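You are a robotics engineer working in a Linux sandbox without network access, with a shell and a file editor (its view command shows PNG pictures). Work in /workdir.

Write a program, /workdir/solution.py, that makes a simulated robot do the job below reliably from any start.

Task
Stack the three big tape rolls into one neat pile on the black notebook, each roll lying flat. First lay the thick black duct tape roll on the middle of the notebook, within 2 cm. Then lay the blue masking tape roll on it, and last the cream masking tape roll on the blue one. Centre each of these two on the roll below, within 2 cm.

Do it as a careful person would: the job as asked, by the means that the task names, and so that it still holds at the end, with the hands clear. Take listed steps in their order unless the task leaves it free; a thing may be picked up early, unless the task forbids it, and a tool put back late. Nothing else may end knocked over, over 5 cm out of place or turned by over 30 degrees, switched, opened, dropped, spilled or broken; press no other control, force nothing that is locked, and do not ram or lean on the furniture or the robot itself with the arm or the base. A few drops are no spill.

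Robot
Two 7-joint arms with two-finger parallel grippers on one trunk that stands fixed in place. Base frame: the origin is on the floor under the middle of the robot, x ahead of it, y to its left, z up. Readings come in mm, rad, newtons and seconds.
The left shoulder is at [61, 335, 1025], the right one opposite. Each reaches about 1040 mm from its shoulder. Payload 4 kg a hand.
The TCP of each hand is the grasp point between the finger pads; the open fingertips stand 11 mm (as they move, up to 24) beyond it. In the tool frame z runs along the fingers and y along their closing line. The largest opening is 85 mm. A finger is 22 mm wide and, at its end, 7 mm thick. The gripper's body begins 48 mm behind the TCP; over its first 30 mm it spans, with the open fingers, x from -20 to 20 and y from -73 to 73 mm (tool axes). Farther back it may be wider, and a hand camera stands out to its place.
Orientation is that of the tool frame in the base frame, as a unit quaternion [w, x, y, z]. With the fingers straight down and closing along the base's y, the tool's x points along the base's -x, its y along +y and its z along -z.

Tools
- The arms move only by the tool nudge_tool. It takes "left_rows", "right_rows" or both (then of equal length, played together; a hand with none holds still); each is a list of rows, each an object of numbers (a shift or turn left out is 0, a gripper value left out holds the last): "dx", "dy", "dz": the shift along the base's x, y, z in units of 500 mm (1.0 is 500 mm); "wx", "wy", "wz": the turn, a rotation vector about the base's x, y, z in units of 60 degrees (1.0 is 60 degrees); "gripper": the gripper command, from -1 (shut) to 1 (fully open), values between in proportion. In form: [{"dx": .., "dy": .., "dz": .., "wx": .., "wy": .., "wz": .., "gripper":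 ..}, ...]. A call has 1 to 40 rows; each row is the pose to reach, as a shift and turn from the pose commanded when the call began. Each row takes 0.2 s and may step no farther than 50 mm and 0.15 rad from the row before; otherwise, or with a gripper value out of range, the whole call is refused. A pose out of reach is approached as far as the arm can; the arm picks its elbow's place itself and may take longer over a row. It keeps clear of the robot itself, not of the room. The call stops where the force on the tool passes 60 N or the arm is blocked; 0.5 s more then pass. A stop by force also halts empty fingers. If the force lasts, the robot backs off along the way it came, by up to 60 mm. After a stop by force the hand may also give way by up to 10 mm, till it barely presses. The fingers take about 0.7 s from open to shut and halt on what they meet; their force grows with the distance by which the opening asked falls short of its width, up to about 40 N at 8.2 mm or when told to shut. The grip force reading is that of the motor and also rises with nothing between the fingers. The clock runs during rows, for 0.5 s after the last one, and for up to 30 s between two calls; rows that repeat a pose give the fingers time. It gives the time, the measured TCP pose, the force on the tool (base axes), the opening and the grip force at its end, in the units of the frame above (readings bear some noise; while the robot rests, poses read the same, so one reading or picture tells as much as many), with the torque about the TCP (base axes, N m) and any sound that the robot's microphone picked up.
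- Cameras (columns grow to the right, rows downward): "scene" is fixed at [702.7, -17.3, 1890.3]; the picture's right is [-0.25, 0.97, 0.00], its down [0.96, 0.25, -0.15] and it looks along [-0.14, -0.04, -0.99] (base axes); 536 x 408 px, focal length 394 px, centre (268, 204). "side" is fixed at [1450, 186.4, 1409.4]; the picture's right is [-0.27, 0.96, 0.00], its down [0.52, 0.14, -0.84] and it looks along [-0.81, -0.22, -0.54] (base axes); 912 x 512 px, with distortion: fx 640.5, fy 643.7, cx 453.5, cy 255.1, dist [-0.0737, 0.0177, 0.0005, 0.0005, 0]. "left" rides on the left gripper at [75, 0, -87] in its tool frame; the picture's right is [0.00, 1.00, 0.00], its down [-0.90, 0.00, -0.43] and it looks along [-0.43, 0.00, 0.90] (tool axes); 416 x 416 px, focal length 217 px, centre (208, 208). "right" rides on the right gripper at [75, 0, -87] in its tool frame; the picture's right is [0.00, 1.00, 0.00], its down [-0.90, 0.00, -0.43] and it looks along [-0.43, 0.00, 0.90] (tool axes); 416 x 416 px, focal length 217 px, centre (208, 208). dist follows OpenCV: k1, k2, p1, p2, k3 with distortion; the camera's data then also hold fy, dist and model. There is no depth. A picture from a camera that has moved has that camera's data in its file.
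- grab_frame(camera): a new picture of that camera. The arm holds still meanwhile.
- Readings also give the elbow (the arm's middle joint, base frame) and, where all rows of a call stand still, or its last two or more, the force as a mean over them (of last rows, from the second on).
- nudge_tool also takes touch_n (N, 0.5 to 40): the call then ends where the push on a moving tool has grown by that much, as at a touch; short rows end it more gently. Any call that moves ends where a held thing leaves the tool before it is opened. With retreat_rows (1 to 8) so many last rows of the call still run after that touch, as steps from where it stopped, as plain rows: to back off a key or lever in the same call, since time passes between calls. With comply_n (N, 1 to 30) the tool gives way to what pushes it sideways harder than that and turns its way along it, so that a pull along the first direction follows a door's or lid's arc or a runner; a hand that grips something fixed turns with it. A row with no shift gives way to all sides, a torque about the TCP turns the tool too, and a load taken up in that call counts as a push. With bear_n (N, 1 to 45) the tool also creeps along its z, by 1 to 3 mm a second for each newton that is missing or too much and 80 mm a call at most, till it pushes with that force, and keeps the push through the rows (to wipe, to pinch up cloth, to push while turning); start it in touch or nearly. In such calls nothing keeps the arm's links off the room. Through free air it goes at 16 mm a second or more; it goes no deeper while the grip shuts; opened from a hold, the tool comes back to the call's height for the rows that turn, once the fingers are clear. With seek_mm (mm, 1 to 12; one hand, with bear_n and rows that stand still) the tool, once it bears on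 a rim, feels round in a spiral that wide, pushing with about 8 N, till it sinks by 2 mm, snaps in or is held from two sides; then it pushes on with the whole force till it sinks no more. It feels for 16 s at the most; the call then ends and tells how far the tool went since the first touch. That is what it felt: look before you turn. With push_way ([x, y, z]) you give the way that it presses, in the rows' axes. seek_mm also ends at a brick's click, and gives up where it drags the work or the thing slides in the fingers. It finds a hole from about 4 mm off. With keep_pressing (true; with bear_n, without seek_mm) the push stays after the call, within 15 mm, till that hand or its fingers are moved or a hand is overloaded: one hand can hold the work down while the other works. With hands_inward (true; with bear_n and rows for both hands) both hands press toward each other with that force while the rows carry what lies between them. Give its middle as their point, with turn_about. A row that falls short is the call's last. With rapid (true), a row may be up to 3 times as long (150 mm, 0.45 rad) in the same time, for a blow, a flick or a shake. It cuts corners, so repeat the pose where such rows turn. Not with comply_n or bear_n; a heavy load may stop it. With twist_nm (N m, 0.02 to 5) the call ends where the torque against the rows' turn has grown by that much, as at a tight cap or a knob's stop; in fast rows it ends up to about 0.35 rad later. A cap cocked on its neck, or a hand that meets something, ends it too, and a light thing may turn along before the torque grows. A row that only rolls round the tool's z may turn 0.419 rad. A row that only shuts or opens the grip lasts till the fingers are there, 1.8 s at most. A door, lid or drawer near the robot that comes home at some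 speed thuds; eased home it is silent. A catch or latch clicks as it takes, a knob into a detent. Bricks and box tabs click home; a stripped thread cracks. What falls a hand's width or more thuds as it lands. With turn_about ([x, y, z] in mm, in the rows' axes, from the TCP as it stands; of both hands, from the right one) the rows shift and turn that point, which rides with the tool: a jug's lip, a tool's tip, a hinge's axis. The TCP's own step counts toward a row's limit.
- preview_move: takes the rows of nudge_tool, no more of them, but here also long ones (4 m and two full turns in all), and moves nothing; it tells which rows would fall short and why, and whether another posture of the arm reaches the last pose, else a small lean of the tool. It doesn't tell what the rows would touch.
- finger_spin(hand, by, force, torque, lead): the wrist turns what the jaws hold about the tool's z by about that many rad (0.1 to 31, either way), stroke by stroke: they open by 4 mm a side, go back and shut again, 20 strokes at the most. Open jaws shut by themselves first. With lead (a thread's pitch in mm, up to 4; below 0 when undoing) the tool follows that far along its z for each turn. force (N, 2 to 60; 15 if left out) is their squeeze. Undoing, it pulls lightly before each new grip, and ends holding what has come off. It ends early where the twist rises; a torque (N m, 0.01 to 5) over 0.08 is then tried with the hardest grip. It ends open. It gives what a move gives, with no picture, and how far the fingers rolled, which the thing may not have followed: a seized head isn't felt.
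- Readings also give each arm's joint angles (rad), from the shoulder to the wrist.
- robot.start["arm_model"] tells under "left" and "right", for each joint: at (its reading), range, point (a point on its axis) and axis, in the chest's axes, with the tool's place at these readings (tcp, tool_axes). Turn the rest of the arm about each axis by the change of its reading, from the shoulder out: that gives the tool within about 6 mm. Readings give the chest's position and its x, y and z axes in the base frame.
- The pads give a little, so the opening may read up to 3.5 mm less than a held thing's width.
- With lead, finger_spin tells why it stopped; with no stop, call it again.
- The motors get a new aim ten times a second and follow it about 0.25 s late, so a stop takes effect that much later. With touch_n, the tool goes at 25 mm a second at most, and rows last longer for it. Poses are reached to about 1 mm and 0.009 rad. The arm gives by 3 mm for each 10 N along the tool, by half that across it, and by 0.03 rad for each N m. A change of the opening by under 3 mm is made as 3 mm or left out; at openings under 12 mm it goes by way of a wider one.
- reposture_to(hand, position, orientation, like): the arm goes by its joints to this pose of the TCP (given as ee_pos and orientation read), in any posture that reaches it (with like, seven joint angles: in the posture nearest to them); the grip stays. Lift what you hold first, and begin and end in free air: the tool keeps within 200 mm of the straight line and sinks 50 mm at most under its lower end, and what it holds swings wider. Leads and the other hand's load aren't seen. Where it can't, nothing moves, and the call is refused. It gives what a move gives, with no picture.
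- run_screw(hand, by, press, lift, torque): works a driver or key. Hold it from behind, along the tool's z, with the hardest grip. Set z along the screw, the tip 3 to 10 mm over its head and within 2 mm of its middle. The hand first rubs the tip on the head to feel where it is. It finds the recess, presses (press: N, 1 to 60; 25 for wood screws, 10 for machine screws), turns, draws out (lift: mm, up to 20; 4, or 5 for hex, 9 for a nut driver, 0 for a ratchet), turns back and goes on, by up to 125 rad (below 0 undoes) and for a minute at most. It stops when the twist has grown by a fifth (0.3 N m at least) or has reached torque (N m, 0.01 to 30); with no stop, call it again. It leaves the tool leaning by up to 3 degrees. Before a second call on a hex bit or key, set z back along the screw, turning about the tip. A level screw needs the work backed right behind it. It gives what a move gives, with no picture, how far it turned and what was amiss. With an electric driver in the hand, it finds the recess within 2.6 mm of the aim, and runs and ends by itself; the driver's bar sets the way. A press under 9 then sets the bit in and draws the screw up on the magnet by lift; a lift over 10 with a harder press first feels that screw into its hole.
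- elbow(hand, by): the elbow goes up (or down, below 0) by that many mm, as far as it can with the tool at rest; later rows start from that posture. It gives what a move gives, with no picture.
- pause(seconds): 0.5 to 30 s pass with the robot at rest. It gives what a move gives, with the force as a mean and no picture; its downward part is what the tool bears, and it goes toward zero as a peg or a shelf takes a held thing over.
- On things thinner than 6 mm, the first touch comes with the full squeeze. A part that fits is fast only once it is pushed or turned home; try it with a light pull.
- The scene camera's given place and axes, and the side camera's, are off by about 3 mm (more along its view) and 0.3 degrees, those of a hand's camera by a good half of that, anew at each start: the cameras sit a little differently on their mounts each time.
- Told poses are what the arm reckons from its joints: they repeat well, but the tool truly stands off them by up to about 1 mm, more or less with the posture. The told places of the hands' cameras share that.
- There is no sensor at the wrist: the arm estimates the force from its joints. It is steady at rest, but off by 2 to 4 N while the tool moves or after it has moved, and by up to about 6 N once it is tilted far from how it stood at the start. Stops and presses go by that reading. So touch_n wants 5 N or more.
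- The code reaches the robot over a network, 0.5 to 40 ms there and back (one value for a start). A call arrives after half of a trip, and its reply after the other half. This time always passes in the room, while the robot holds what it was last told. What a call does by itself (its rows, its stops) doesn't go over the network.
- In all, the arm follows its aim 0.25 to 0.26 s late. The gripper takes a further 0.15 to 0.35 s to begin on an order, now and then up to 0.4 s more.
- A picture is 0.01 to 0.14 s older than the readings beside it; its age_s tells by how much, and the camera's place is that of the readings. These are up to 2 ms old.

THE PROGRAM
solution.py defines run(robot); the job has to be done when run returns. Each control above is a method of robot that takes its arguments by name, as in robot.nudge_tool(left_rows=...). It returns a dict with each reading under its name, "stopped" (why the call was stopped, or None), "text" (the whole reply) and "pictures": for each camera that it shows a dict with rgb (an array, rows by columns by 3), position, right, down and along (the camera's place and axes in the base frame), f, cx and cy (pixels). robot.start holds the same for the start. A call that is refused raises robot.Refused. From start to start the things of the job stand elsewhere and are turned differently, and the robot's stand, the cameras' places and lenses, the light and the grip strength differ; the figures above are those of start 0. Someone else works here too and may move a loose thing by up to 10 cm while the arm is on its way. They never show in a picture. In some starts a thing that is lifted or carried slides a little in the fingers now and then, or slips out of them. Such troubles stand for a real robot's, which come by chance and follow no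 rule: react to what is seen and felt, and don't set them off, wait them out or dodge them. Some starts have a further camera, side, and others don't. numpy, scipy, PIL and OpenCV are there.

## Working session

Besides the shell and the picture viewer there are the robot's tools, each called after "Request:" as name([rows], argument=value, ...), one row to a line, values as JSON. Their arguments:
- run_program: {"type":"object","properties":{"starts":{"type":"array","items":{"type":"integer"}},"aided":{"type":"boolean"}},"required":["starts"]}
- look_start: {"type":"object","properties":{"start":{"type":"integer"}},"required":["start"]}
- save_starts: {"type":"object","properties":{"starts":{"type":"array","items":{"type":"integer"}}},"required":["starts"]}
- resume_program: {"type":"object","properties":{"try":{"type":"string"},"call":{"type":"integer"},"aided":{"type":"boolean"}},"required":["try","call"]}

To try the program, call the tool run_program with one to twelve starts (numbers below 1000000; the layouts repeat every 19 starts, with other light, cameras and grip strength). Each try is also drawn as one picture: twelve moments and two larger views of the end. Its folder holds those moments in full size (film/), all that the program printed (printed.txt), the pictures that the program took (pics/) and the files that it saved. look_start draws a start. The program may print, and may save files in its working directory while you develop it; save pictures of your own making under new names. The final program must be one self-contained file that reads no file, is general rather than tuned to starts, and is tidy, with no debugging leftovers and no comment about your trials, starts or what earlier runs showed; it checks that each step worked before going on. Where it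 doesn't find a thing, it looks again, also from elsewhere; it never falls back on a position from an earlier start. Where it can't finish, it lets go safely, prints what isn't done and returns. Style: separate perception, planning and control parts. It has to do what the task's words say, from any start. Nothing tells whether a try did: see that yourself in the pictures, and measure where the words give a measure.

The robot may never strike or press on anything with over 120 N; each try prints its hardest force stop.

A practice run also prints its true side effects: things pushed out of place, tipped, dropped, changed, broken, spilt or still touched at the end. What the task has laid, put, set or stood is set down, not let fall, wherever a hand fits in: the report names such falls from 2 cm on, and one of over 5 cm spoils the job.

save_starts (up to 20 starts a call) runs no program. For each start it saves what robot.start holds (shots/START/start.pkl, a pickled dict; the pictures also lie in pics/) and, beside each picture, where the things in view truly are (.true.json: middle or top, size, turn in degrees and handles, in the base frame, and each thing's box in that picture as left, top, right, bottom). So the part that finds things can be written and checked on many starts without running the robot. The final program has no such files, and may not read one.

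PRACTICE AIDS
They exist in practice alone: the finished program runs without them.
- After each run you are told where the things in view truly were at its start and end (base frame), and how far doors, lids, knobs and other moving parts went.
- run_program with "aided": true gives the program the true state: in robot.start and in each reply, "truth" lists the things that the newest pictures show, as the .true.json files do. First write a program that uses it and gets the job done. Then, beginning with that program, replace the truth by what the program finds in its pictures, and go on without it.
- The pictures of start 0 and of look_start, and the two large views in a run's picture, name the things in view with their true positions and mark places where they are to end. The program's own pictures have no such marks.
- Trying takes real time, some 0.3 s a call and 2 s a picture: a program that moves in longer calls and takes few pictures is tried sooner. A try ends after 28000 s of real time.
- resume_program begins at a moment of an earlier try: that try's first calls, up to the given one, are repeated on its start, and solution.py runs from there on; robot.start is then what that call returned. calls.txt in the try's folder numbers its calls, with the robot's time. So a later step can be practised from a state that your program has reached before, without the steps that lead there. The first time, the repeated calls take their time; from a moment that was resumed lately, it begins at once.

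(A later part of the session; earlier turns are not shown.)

Request:
run_program(starts=[1910,1911,1912,1913,1914,1915,1916,1917,1918,1924])

```text
start 1910: the program ran to its end; ended at 123 s after 72 calls; force stops 0; side effects: none; picture: runs/017_start1910/film.png
truly, at the start (base frame, mm): duct tape middle [632.0, -350.0, 734.0], turned -15.0 degrees; notebook middle [683.0, -106.0, 716.0], turned 41.0 degrees; masking tape middle [681.0, 276.0, 722.0], turned 65.0 degrees; masking tape middle [709.0, 445.0, 722.0], turned -16.0 degrees
truly, at the end (base frame, mm): duct tape middle [686.0, -105.0, 747.0], turned 19.0 degrees; notebook middle [683.0, -106.0, 716.0], turned 41.0 degrees; masking tape middle [686.0, -105.0, 783.0], turned 22.0 degrees; masking tape middle [686.0, -104.0, 808.0], turned -73.0 degrees; duster middle [372.0, 618.0, 621.0], its own corners [[241.0, 735.0, 621.0], [253.0, 496.0, 622.0], [495.0, 506.0, 621.0], [483.0, 745.0, 623.0]], 100% lying open
truly, parts that move: test button slides from 0 (shut) to 2 (open) mm: -0 at the start, -0 to -0 on the way, -0 at the end; low c piano key turns from 0 (shut) to 4 (open) degrees: -0 at the start, -0 to -0 on the way, -0 at the end; low d piano key turns from 0 (shut) to 4 (open) degrees: -0 at the start, -0 to -0 on the way, -0 at the end; ctrl key slides from 0 (shut) to 2 (open) mm: -0 at the start, -0 to -0 on the way, -0 at the end; low c sharp piano key turns from 0 (shut) to 4 (open) degrees: -0 at the start, -0 to -0 on the way, -0 at the end; low e piano key turns from 0 (shut) to 4 (open) degrees: -0 at the start, -0 to -0 on the way, -0 at the end; fn key slides from 0 (shut) to 2 (open) mm: -0 at the start, -0 to -0 on the way, -0 at the end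; low d sharp piano key turns from 0 (shut) to 4 (open) degrees: -0 at the start, -0 to -0 on the way, -0 at the end
The three rolls are piled on the notebook.

start 1911: the program ran to its end; ended at 128 s after 79 calls; force stops 0; side effects: none; picture: runs/017_start1911/film.png
truly, at the start (base frame, mm): duct tape middle [713.0, -417.0, 734.0], turned -114.0 degrees; notebook middle [707.0, -51.0, 716.0], turned 2.0 degrees; masking tape middle [615.0, 160.0, 722.0], turned -178.0 degrees; masking tape middle [676.0, 383.0, 722.0], turned 158.0 degrees
truly, at the end (base frame, mm): duct tape middle [712.0, -52.0, 747.0], turned -84.0 degrees; notebook middle [707.0, -51.0, 716.0], turned 2.0 degrees; masking tape middle [711.0, -53.0, 783.0], turned 154.0 degrees; masking tape middle [710.0, -53.0, 808.0], turned 110.0 degrees; duster middle [322.0, 618.0, 621.0], its own corners [[191.0, 735.0, 621.0], [203.0, 496.0, 622.0], [445.0, 506.0, 621.0], [433.0, 745.0, 623.0]], 100% lying open
truly, parts that move: test button slides from 0 (shut) to 2 (open) mm: -0 at the start, -0 to -0 on the way, -0 at the end; low c piano key turns from 0 (shut) to 4 (open) degrees: -0 at the start, -0 to -0 on the way, -0 at the end; low d piano key turns from 0 (shut) to 4 (open) degrees: -0 at the start, -0 to -0 on the way, -0 at the end; low c sharp piano key turns from 0 (shut) to 4 (open) degrees: -0 at the start, -0 to -0 on the way, -0 at the end; ctrl key slides from 0 (shut) to 2 (open) mm: -0 at the start, -0 to -0 on the way, -0 at the end; low e piano key turns from 0 (shut) to 4 (open) degrees: -0 at the start, -0 to -0 on the way, -0 at the end; low d sharp piano key turns from 0 (shut) to 4 (open) degrees: -0 at the start, -0 to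 -0 on the way, -0 at the end; fn key slides from 0 (shut) to 2 (open) mm: -0 at the start, -0 to -0 on the way, -0 at the end
Trying again: the blue masking tape lies otherwise than planned.
The three rolls are piled on the notebook.

start 1912: the program ran to its end; ended at 126 s after 74 calls; force stops 0; side effects: none; picture: runs/017_start1912/film.png
truly, at the start (base frame, mm): duct tape middle [697.0, -491.0, 734.0], turned -62.0 degrees; notebook middle [744.0, -121.0, 716.0], turned -86.0 degrees; masking tape middle [691.0, 93.0, 722.0], turned 104.0 degrees; masking tape middle [744.0, 316.0, 722.0], turned -110.0 degrees
truly, at the end (base frame, mm): duct tape middle [746.0, -126.0, 747.0], turned -22.0 degrees; notebook middle [744.0, -121.0, 716.0], turned -86.0 degrees; masking tape middle [745.0, -125.0, 783.0], turned 86.0 degrees; masking tape middle [745.0, -125.0, 808.0], turned -141.0 degrees; duster middle [422.0, 518.0, 621.0], its own corners [[291.0, 635.0, 621.0], [303.0, 396.0, 622.0], [545.0, 406.0, 621.0], [533.0, 645.0, 623.0]], 100% lying open
truly, parts that move: test button slides from 0 (shut) to 2 (open) mm: -0 at the start, -0 to -0 on the way, -0 at the end; low c piano key turns from 0 (shut) to 4 (open) degrees: -0 at the start, -0 to -0 on the way, -0 at the end; low d piano key turns from 0 (shut) to 4 (open) degrees: -0 at the start, -0 to -0 on the way, -0 at the end; low c sharp piano key turns from 0 (shut) to 4 (open) degrees: -0 at the start, -0 to -0 on the way, -0 at the end; low e piano key turns from 0 (shut) to 4 (open) degrees: -0 at the start, -0 to -0 on the way, -0 at the end; ctrl key slides from 0 (shut) to 2 (open) mm: -0 at the start, -0 to -0 on the way, -0 at the end; low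 d sharp piano key turns from 0 (shut) to 4 (open) degrees: -0 at the start, -0 to -0 on the way, -0 at the end; fn key slides from 0 (shut) to 2 (open) mm: -0 at the start, -0 to -0 on the way, -0 at the end
The three rolls are piled on the notebook.

start 1913: the program ran to its end; ended at 163 s after 102 calls; force stops 0; side effects: none; picture: runs/017_start1913/film.png
truly, at the start (base frame, mm): duct tape middle [676.0, -377.0, 734.0], turned 2.0 degrees; notebook middle [674.0, -64.0, 716.0], turned 39.0 degrees; masking tape middle [635.0, 296.0, 722.0], turned 143.0 degrees; masking tape middle [717.0, 559.0, 722.0], turned 102.0 degrees; plain spare plug middle [907.0, 273.0, 714.0], turned -96.0 degrees; felt cleaning block middle [838.0, -250.0, 726.0], turned -78.0 degrees; plain spare plug middle [911.0, 151.0, 714.0], turned -87.0 degrees; banded spare plug middle [939.0, 218.0, 714.0], turned -80.0 degrees; test button middle [860.0, -115.0, 746.0], slid to -0.0 (shut 0.0, open 2.0)
truly, at the end (base frame, mm): duct tape middle [677.0, -63.0, 747.0], turned 38.0 degrees; notebook middle [674.0, -64.0, 716.0], turned 38.0 degrees; masking tape middle [677.0, -62.0, 783.0], turned 93.0 degrees; masking tape middle [678.0, -62.0, 808.0], turned -21.0 degrees; duster middle [372.0, 568.0, 621.0], its own corners [[241.0, 685.0, 621.0], [253.0, 446.0, 622.0], [495.0, 456.0, 621.0], [483.0, 695.0, 623.0]], 100% lying open
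truly, parts that move: test button slides from 0 (shut) to 2 (open) mm: -0 at the start, -0 to -0 on the way, -0 at the end; low c piano key turns from 0 (shut) to 4 (open) degrees: -0 at the start, -0 to -0 on the way, -0 at the end; low d piano key turns from 0 (shut) to 4 (open) degrees: -0 at the start, -0 to -0 on the way, -0 at the end; ctrl key slides from 0 (shut) to 2 (open) mm: -0 at the start, -0 to -0 on the way, -0 at the end; fn key slides from 0 (shut) to 2 (open) mm: -0 at the start, -0 to -0 on the way, -0 at the end; low c sharp piano key turns from 0 (shut) to 4 (open) degrees: -0 at the start, -0 to -0 on the way, -0 at the end; shift key slides from 0 (shut) to 2 (open) mm: -0 at the start, -0 to -0 on the way, -0 at the end; low e piano key turns from 0 (shut) to 4 (open) degrees: -0 at the start, -0 to -0 on the way, -0 at the end
Trying again: the cream masking tape slipped out.
Trying again: the cream masking tape slipped out.
The three rolls are piled on the notebook.

start 1914: the program ran to its end; ended at 127 s after 71 calls; force stops 0; side effects: none; picture: runs/017_start1914/film.png
truly, at the start (base frame, mm): duct tape middle [633.0, -232.0, 734.0], turned -43.0 degrees; notebook middle [654.0, 19.0, 716.0], turned 159.0 degrees; masking tape middle [620.0, 220.0, 722.0], turned -90.0 degrees; masking tape middle [721.0, 478.0, 722.0], turned 80.0 degrees; felt cleaning block middle [840.0, -200.0, 726.0], turned -78.0 degrees; test button middle [862.0, -65.0, 746.0], slid to -0.0 (shut 0.0, open 2.0); cord tester middle [880.0, -65.0, 726.0], turned -90.0 degrees; plain spare plug middle [907.0, 323.0, 714.0], turned -96.0 degrees
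truly, at the end (base frame, mm): duct tape middle [652.0, 21.0, 747.0], turned -7.0 degrees; notebook middle [654.0, 19.0, 716.0], turned 159.0 degrees; masking tape middle [651.0, 21.0, 783.0], turned -118.0 degrees; masking tape middle [651.0, 22.0, 808.0], turned 28.0 degrees; duster middle [372.0, 618.0, 621.0], its own corners [[241.0, 735.0, 621.0], [253.0, 496.0, 622.0], [495.0, 506.0, 621.0], [483.0, 745.0, 623.0]], 100% lying open
truly, parts that move: test button slides from 0 (shut) to 2 (open) mm: -0 at the start, -0 to -0 on the way, -0 at the end; ctrl key slides from 0 (shut) to 2 (open) mm: -0 at the start, -0 to -0 on the way, -0 at the end; low c piano key turns from 0 (shut) to 4 (open) degrees: -0 at the start, -0 to -0 on the way, -0 at the end; fn key slides from 0 (shut) to 2 (open) mm: -0 at the start, -0 to -0 on the way, -0 at the end; shift key slides from 0 (shut) to 2 (open) mm: -0 at the start, -0 to -0 on the way, -0 at the end; caps key slides from 0 (shut) to 2 (open) mm: -0 at the start, -0 to -0 on the way, -0 at the end; low d piano key turns from 0 (shut) to 4 (open) degrees: -0 at the start, -0 to -0 on the way, -0 at the end; alt key slides from 0 (shut) to 2 (open) mm: -0 at the start, -0 to -0 on the way, -0 at the end
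The three rolls are piled on the notebook.

start 1915: the program ran to its end; ended at 145 s after 88 calls; force stops 0; side effects: none; picture: runs/017_start1915/film.png
truly, at the start (base frame, mm): duct tape middle [746.0, -594.0, 734.0], turned -20.0 degrees; notebook middle [714.0, -220.0, 716.0], turned -131.0 degrees; masking tape middle [664.0, -10.0, 722.0], turned 94.0 degrees; masking tape middle [833.0, 306.0, 722.0], turned 99.0 degrees
truly, at the end (base frame, mm): duct tape middle [711.0, -223.0, 747.0], turned 29.0 degrees; notebook middle [714.0, -220.0, 716.0], turned -131.0 degrees; masking tape middle [711.0, -223.0, 783.0], turned 67.0 degrees; masking tape middle [712.0, -223.0, 808.0], turned 31.0 degrees; duster middle [422.0, 518.0, 621.0], its own corners [[291.0, 635.0, 621.0], [303.0, 396.0, 622.0], [545.0, 406.0, 621.0], [533.0, 645.0, 623.0]], 100% lying open
truly, parts that move: test button slides from 0 (shut) to 2 (open) mm: -0 at the start, -0 to -0 on the way, -0 at the end; low c piano key turns from 0 (shut) to 4 (open) degrees: -0 at the start, -0 to -0 on the way, -0 at the end; low d piano key turns from 0 (shut) to 4 (open) degrees: -0 at the start, -0 to -0 on the way, -0 at the end; low c sharp piano key turns from 0 (shut) to 4 (open) degrees: -0 at the start, -0 to -0 on the way, -0 at the end; low e piano key turns from 0 (shut) to 4 (open) degrees: -0 at the start, -0 to -0 on the way, -0 at the end; low d sharp piano key turns from 0 (shut) to 4 (open) degrees: -0 at the start, -0 to -0 on the way, -0 at the end; low f piano key turns from 0 (shut) to 4 (open) degrees: -0 at the start, -0 to -0 on the way, -0 at the end; low g piano key turns from 0 (shut) to 4 (open) degrees: -0 at the start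, -0 to -0 on the way, -0 at the end
Trying again: the cream masking tape slipped out.
The three rolls are piled on the notebook.

start 1916: the program ran to its end; ended at 121 s after 73 calls; force stops 0; side effects: none; picture: runs/017_start1916/film.png
truly, at the start (base frame, mm): duct tape middle [817.0, -505.0, 734.0], turned -23.0 degrees; notebook middle [777.0, -119.0, 716.0], turned -162.0 degrees; masking tape middle [791.0, 103.0, 722.0], turned -167.0 degrees; masking tape middle [874.0, 366.0, 722.0], turned 8.0 degrees
truly, at the end (base frame, mm): duct tape middle [774.0, -120.0, 747.0], turned 17.0 degrees; notebook middle [777.0, -119.0, 716.0], turned -162.0 degrees; masking tape middle [774.0, -120.0, 783.0], turned 168.0 degrees; masking tape middle [774.0, -120.0, 808.0], turned -28.0 degrees; duster middle [422.0, 568.0, 621.0], its own corners [[291.0, 685.0, 621.0], [303.0, 446.0, 622.0], [545.0, 456.0, 621.0], [533.0, 695.0, 623.0]], 100% lying open
truly, parts that move: test button slides from 0 (shut) to 2 (open) mm: -0 at the start, -0 to -0 on the way, -0 at the end; low c piano key turns from 0 (shut) to 4 (open) degrees: -0 at the start, -0 to -0 on the way, -0 at the end; low d piano key turns from 0 (shut) to 4 (open) degrees: -0 at the start, -0 to -0 on the way, -0 at the end; low c sharp piano key turns from 0 (shut) to 4 (open) degrees: -0 at the start, -0 to -0 on the way, -0 at the end; low e piano key turns from 0 (shut) to 4 (open) degrees: -0 at the start, -0 to -0 on the way, -0 at the end; low d sharp piano key turns from 0 (shut) to 4 (open) degrees: -0 at the start, -0 to -0 on the way, -0 at the end; ctrl key slides from 0 (shut) to 2 (open) mm: -0 at the start, -0 to -0 on the way, -0 at the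 end; low f piano key turns from 0 (shut) to 4 (open) degrees: -0 at the start, -0 to -0 on the way, -0 at the end
The three rolls are piled on the notebook.

start 1917: the program ran to its end; ended at 126 s after 72 calls; force stops 0; side effects: none; picture: runs/017_start1917/film.png
truly, at the start (base frame, mm): duct tape middle [709.0, -435.0, 734.0], turned 125.0 degrees; notebook middle [699.0, -112.0, 716.0], turned 7.0 degrees; masking tape middle [749.0, 141.0, 722.0], turned 26.0 degrees; masking tape middle [791.0, 363.0, 722.0], turned -73.0 degrees; felt cleaning block middle [860.0, -307.0, 726.0], turned -78.0 degrees; test button middle [882.0, -172.0, 746.0], slid to -0.0 (shut 0.0, open 2.0)
truly, at the end (base frame, mm): duct tape middle [702.0, -111.0, 747.0], turned 160.0 degrees; notebook middle [699.0, -112.0, 716.0], turned 7.0 degrees; masking tape middle [702.0, -110.0, 783.0], turned -6.0 degrees; masking tape middle [703.0, -110.0, 808.0], turned -122.0 degrees; duster middle [322.0, 568.0, 621.0], its own corners [[191.0, 685.0, 621.0], [203.0, 446.0, 622.0], [445.0, 456.0, 621.0], [433.0, 695.0, 623.0]], 100% lying open
truly, parts that move: test button slides from 0 (shut) to 2 (open) mm: -0 at the start, -0 to -0 on the way, -0 at the end; low c piano key turns from 0 (shut) to 4 (open) degrees: -0 at the start, -0 to -0 on the way, -0 at the end; low d piano key turns from 0 (shut) to 4 (open) degrees: -0 at the start, -0 to -0 on the way, -0 at the end; low c sharp piano key turns from 0 (shut) to 4 (open) degrees: -0 at the start, -0 to -0 on the way, -0 at the end; low e piano key turns from 0 (shut) to 4 (open) degrees: -0 at the start, -0 to -0 on the way, -0 at the end; low d sharp piano key turns from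 0 (shut) to 4 (open) degrees: -0 at the start, -0 to -0 on the way, -0 at the end; low f piano key turns from 0 (shut) to 4 (open) degrees: -0 at the start, -0 to -0 on the way, -0 at the end; low g piano key turns from 0 (shut) to 4 (open) degrees: -0 at the start, -0 to -0 on the way, -0 at the end
The three rolls are piled on the notebook.

start 1918: the program ran to its end; ended at 124 s after 72 calls; force stops 0; side effects: none; picture: runs/017_start1918/film.png
truly, at the start (base frame, mm): duct tape middle [730.0, -377.0, 734.0], turned -70.0 degrees; notebook middle [663.0, -30.0, 716.0], turned 136.0 degrees; masking tape middle [616.0, 170.0, 722.0], turned -90.0 degrees; masking tape middle [763.0, 527.0, 722.0], turned -95.0 degrees
truly, at the end (base frame, mm): duct tape middle [660.0, -28.0, 747.0], turned -27.0 degrees; notebook middle [663.0, -30.0, 716.0], turned 136.0 degrees; masking tape middle [660.0, -29.0, 783.0], turned -114.0 degrees; masking tape middle [659.0, -29.0, 808.0], turned -148.0 degrees; duster middle [372.0, 568.0, 621.0], its own corners [[241.0, 685.0, 621.0], [253.0, 446.0, 622.0], [495.0, 456.0, 621.0], [483.0, 695.0, 623.0]], 100% lying open
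truly, parts that move: test button slides from 0 (shut) to 2 (open) mm: -0 at the start, -0 to -0 on the way, -0 at the end; low c piano key turns from 0 (shut) to 4 (open) degrees: -0 at the start, -0 to -0 on the way, -0 at the end; low d piano key turns from 0 (shut) to 4 (open) degrees: -0 at the start, -0 to -0 on the way, -0 at the end; low c sharp piano key turns from 0 (shut) to 4 (open) degrees: -0 at the start, -0 to -0 on the way, -0 at the end
The three rolls are piled on the notebook.

start 1924: the program ran to its end; ended at 133 s after 72 calls; force stops 0; side effects: none; picture: runs/017_start1924/film.png
truly, at the start (base frame, mm): duct tape middle [796.0, -395.0, 734.0], turned 86.0 degrees; notebook middle [732.0, -31.0, 716.0], turned -149.0 degrees; masking tape middle [647.0, 170.0, 722.0], turned -90.0 degrees; masking tape middle [664.0, 519.0, 722.0], turned 139.0 degrees
truly, at the end (base frame, mm): duct tape middle [729.0, -32.0, 747.0], turned 126.0 degrees; notebook middle [732.0, -31.0, 716.0], turned -149.0 degrees; masking tape middle [729.0, -33.0, 783.0], turned -113.0 degrees; masking tape middle [730.0, -33.0, 808.0], turned 84.0 degrees; duster middle [372.0, 568.0, 621.0], its own corners [[241.0, 685.0, 621.0], [253.0, 446.0, 622.0], [495.0, 456.0, 621.0], [483.0, 695.0, 623.0]], 100% lying open
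truly, parts that move: test button slides from 0 (shut) to 2 (open) mm: -0 at the start, -0 to -0 on the way, -0 at the end; ctrl key slides from 0 (shut) to 2 (open) mm: -0 at the start, -0 to -0 on the way, -0 at the end; low c piano key turns from 0 (shut) to 4 (open) degrees: -0 at the start, -0 to -0 on the way, -0 at the end; fn key slides from 0 (shut) to 2 (open) mm: -0 at the start, -0 to -0 on the way, -0 at the end; low d piano key turns from 0 (shut) to 4 (open) degrees: -0 at the start, -0 to -0 on the way, -0 at the end; shift key slides from 0 (shut) to 2 (open) mm: -0 at the start, -0 to -0 on the way, -0 at the end; low c sharp piano key turns from 0 (shut) to 4 (open) degrees: -0 at the start, -0 to -0 on the way, -0 at the end; alt key slides from 0 (shut) to 2 (open) mm: -0 at the start, -0 to -0 on the way, -0 at the end
The three rolls are piled on the notebook.
```

View /workdir/runs/017_start1913/film.png

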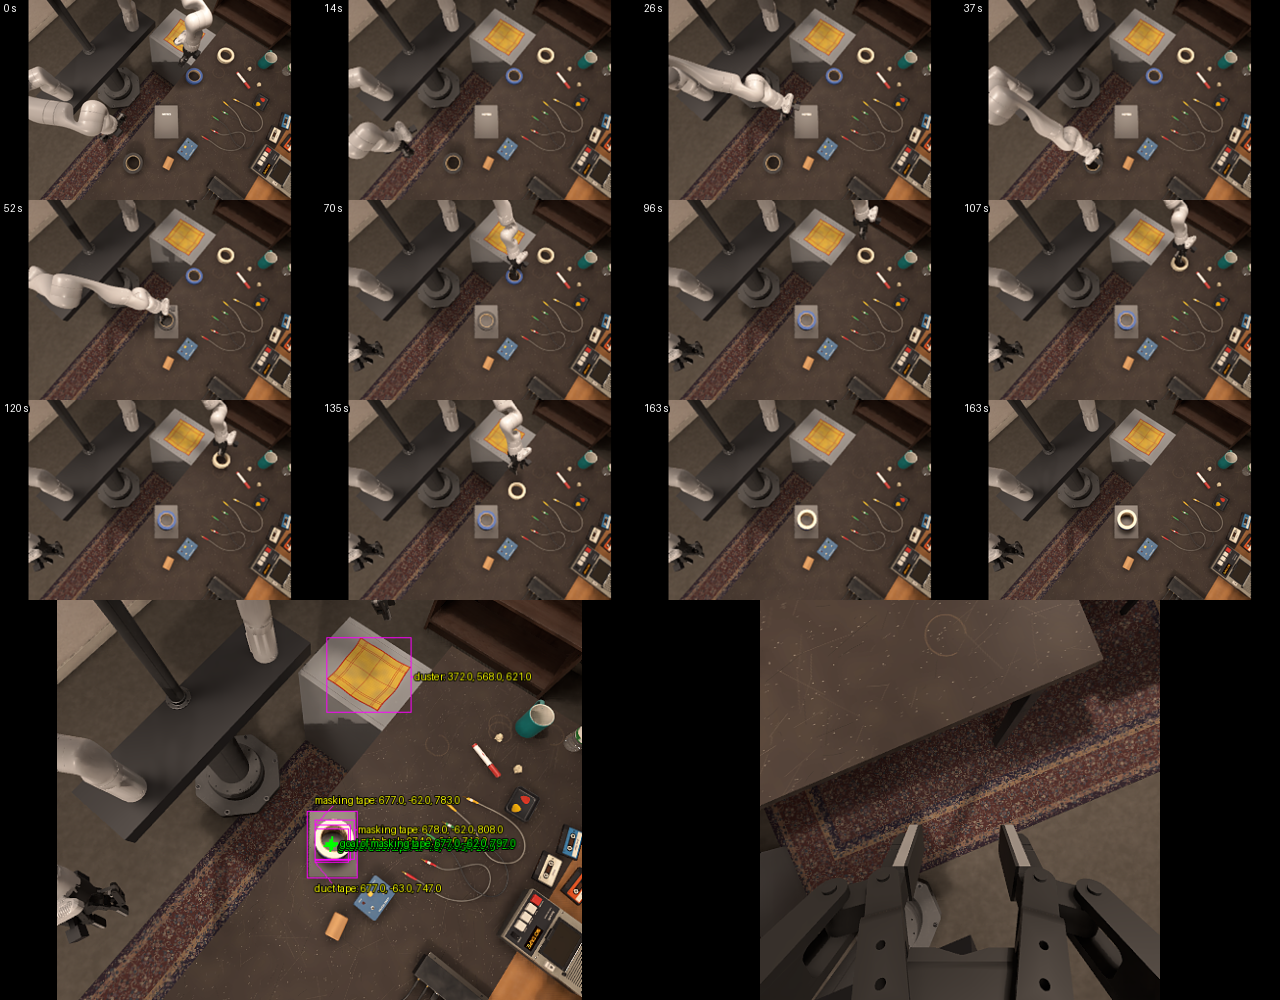

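View /workdir/runs/017_start1915/film.png

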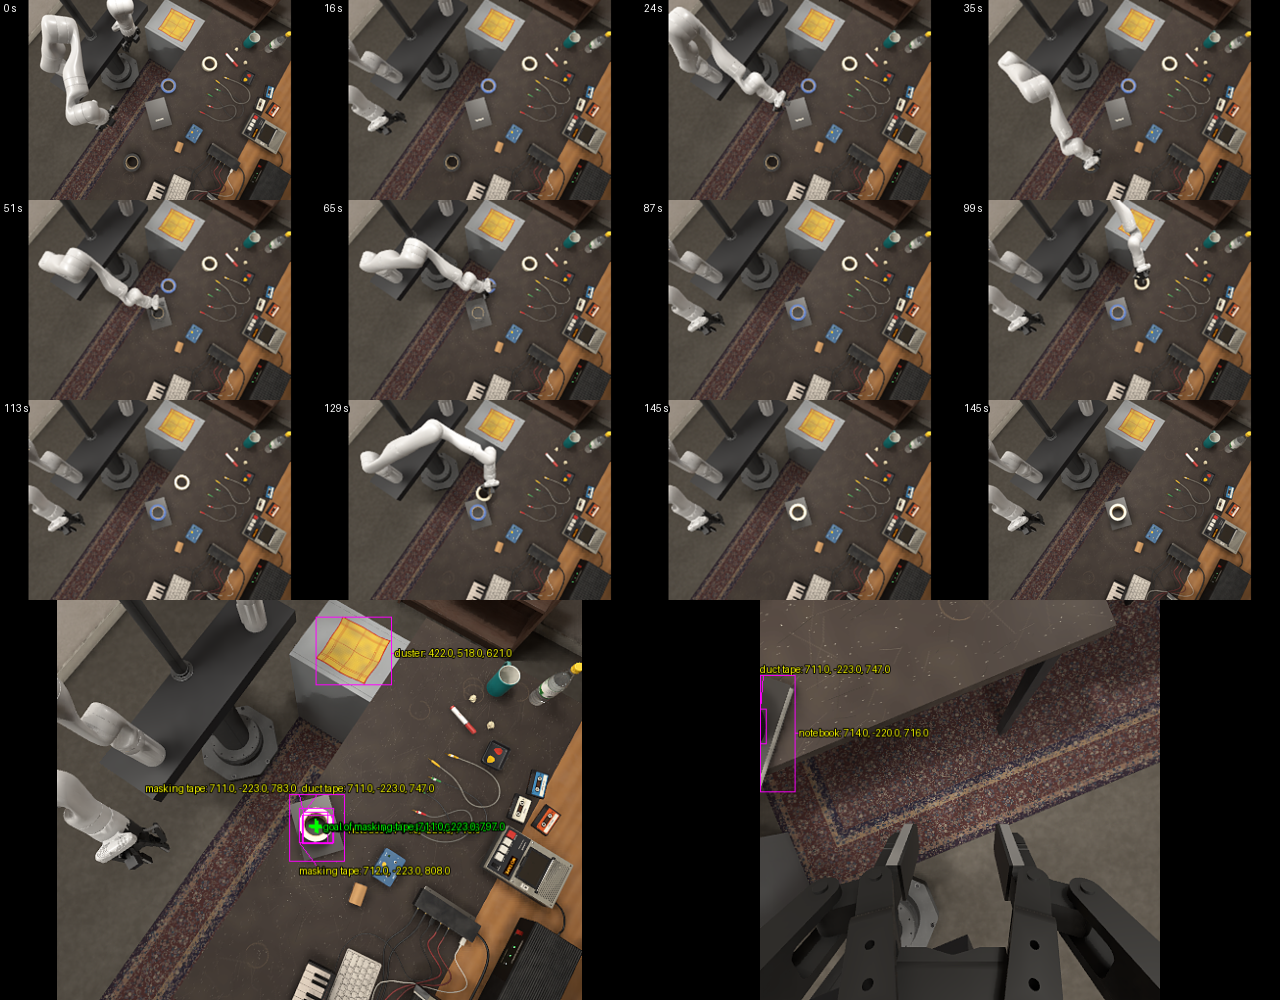

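```bash
cd /workdir; for r in 008_start21 008_start25 009_start29 011_start41 011_start43 014_start48; do echo $r; grep -B4 "held thing left" runs/$r/detail.txt | grep -oE "(^#[0-9]+ [0-9.]+ [lr] n[0-9]+ [a-z_<]+|HELD\[[^]]*\]t[0-9]+|row [0-9]+)" | tr '\n' ' '; echo; grep slipped runs/$r/printed.txt | tr '\n' ' '; echo; done
```

```text
008_start21
#115 205.7 l n3 set_opening<pick<transfer #116 206.6 l n2 carry<pick<transfer HELD[711, 204, 778]t0 #118 209.3 l n14 carry<carry_across<put_on_pile row 11 
Trying again: the duct tape slipped out. Trying again: the cream masking tape slipped out. Trying again: the cream masking tape slipped out. 
008_start25
#59 100.8 l n3 carry<pick<transfer HELD[715, 494, 776]t4 #61 101.9 l n2 carry<carry_across<put_on_pile #62 103.7 l n20 carry<carry_across<put_on_pile row 6 
Trying again: the cream masking tape slipped out. 
009_start29
#24 48.9 r n3 set_opening<pick<transfer #25 49.8 r n2 carry<pick<transfer HELD[695, -408, 802]t1 #27 52.3 r n10 carry<carry_across<put_on_pile row 7 
Trying again: the duct tape slipped out. 
011_start41
#17 37.8 r n3 set_opening<pick<transfer #18 38.7 r n2 carry<pick<transfer HELD[834, -476, 801]t0 #20 40.1 r n18 carry<carry_across<put_on_pile row 5 
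Trying again: the duct tape slipped out. 
011_start43
#17 36.3 r n3 set_opening<pick<transfer #18 37.2 r n2 carry<pick<transfer HELD[796, -393, 801]t1 #20 38.8 r n11 carry<carry_across<put_on_pile row 6 
Trying again: the duct tape slipped out. 
014_start48
#59 99.8 l n3 set_opening<pick<transfer #60 101.7 l n3 carry<pick<transfer HELD[680, 278, 779]t1 #62 103.3 l n16 carry<carry_across<put_on_pile row 5 
Trying again: the blue masking tape slipped out. 
```

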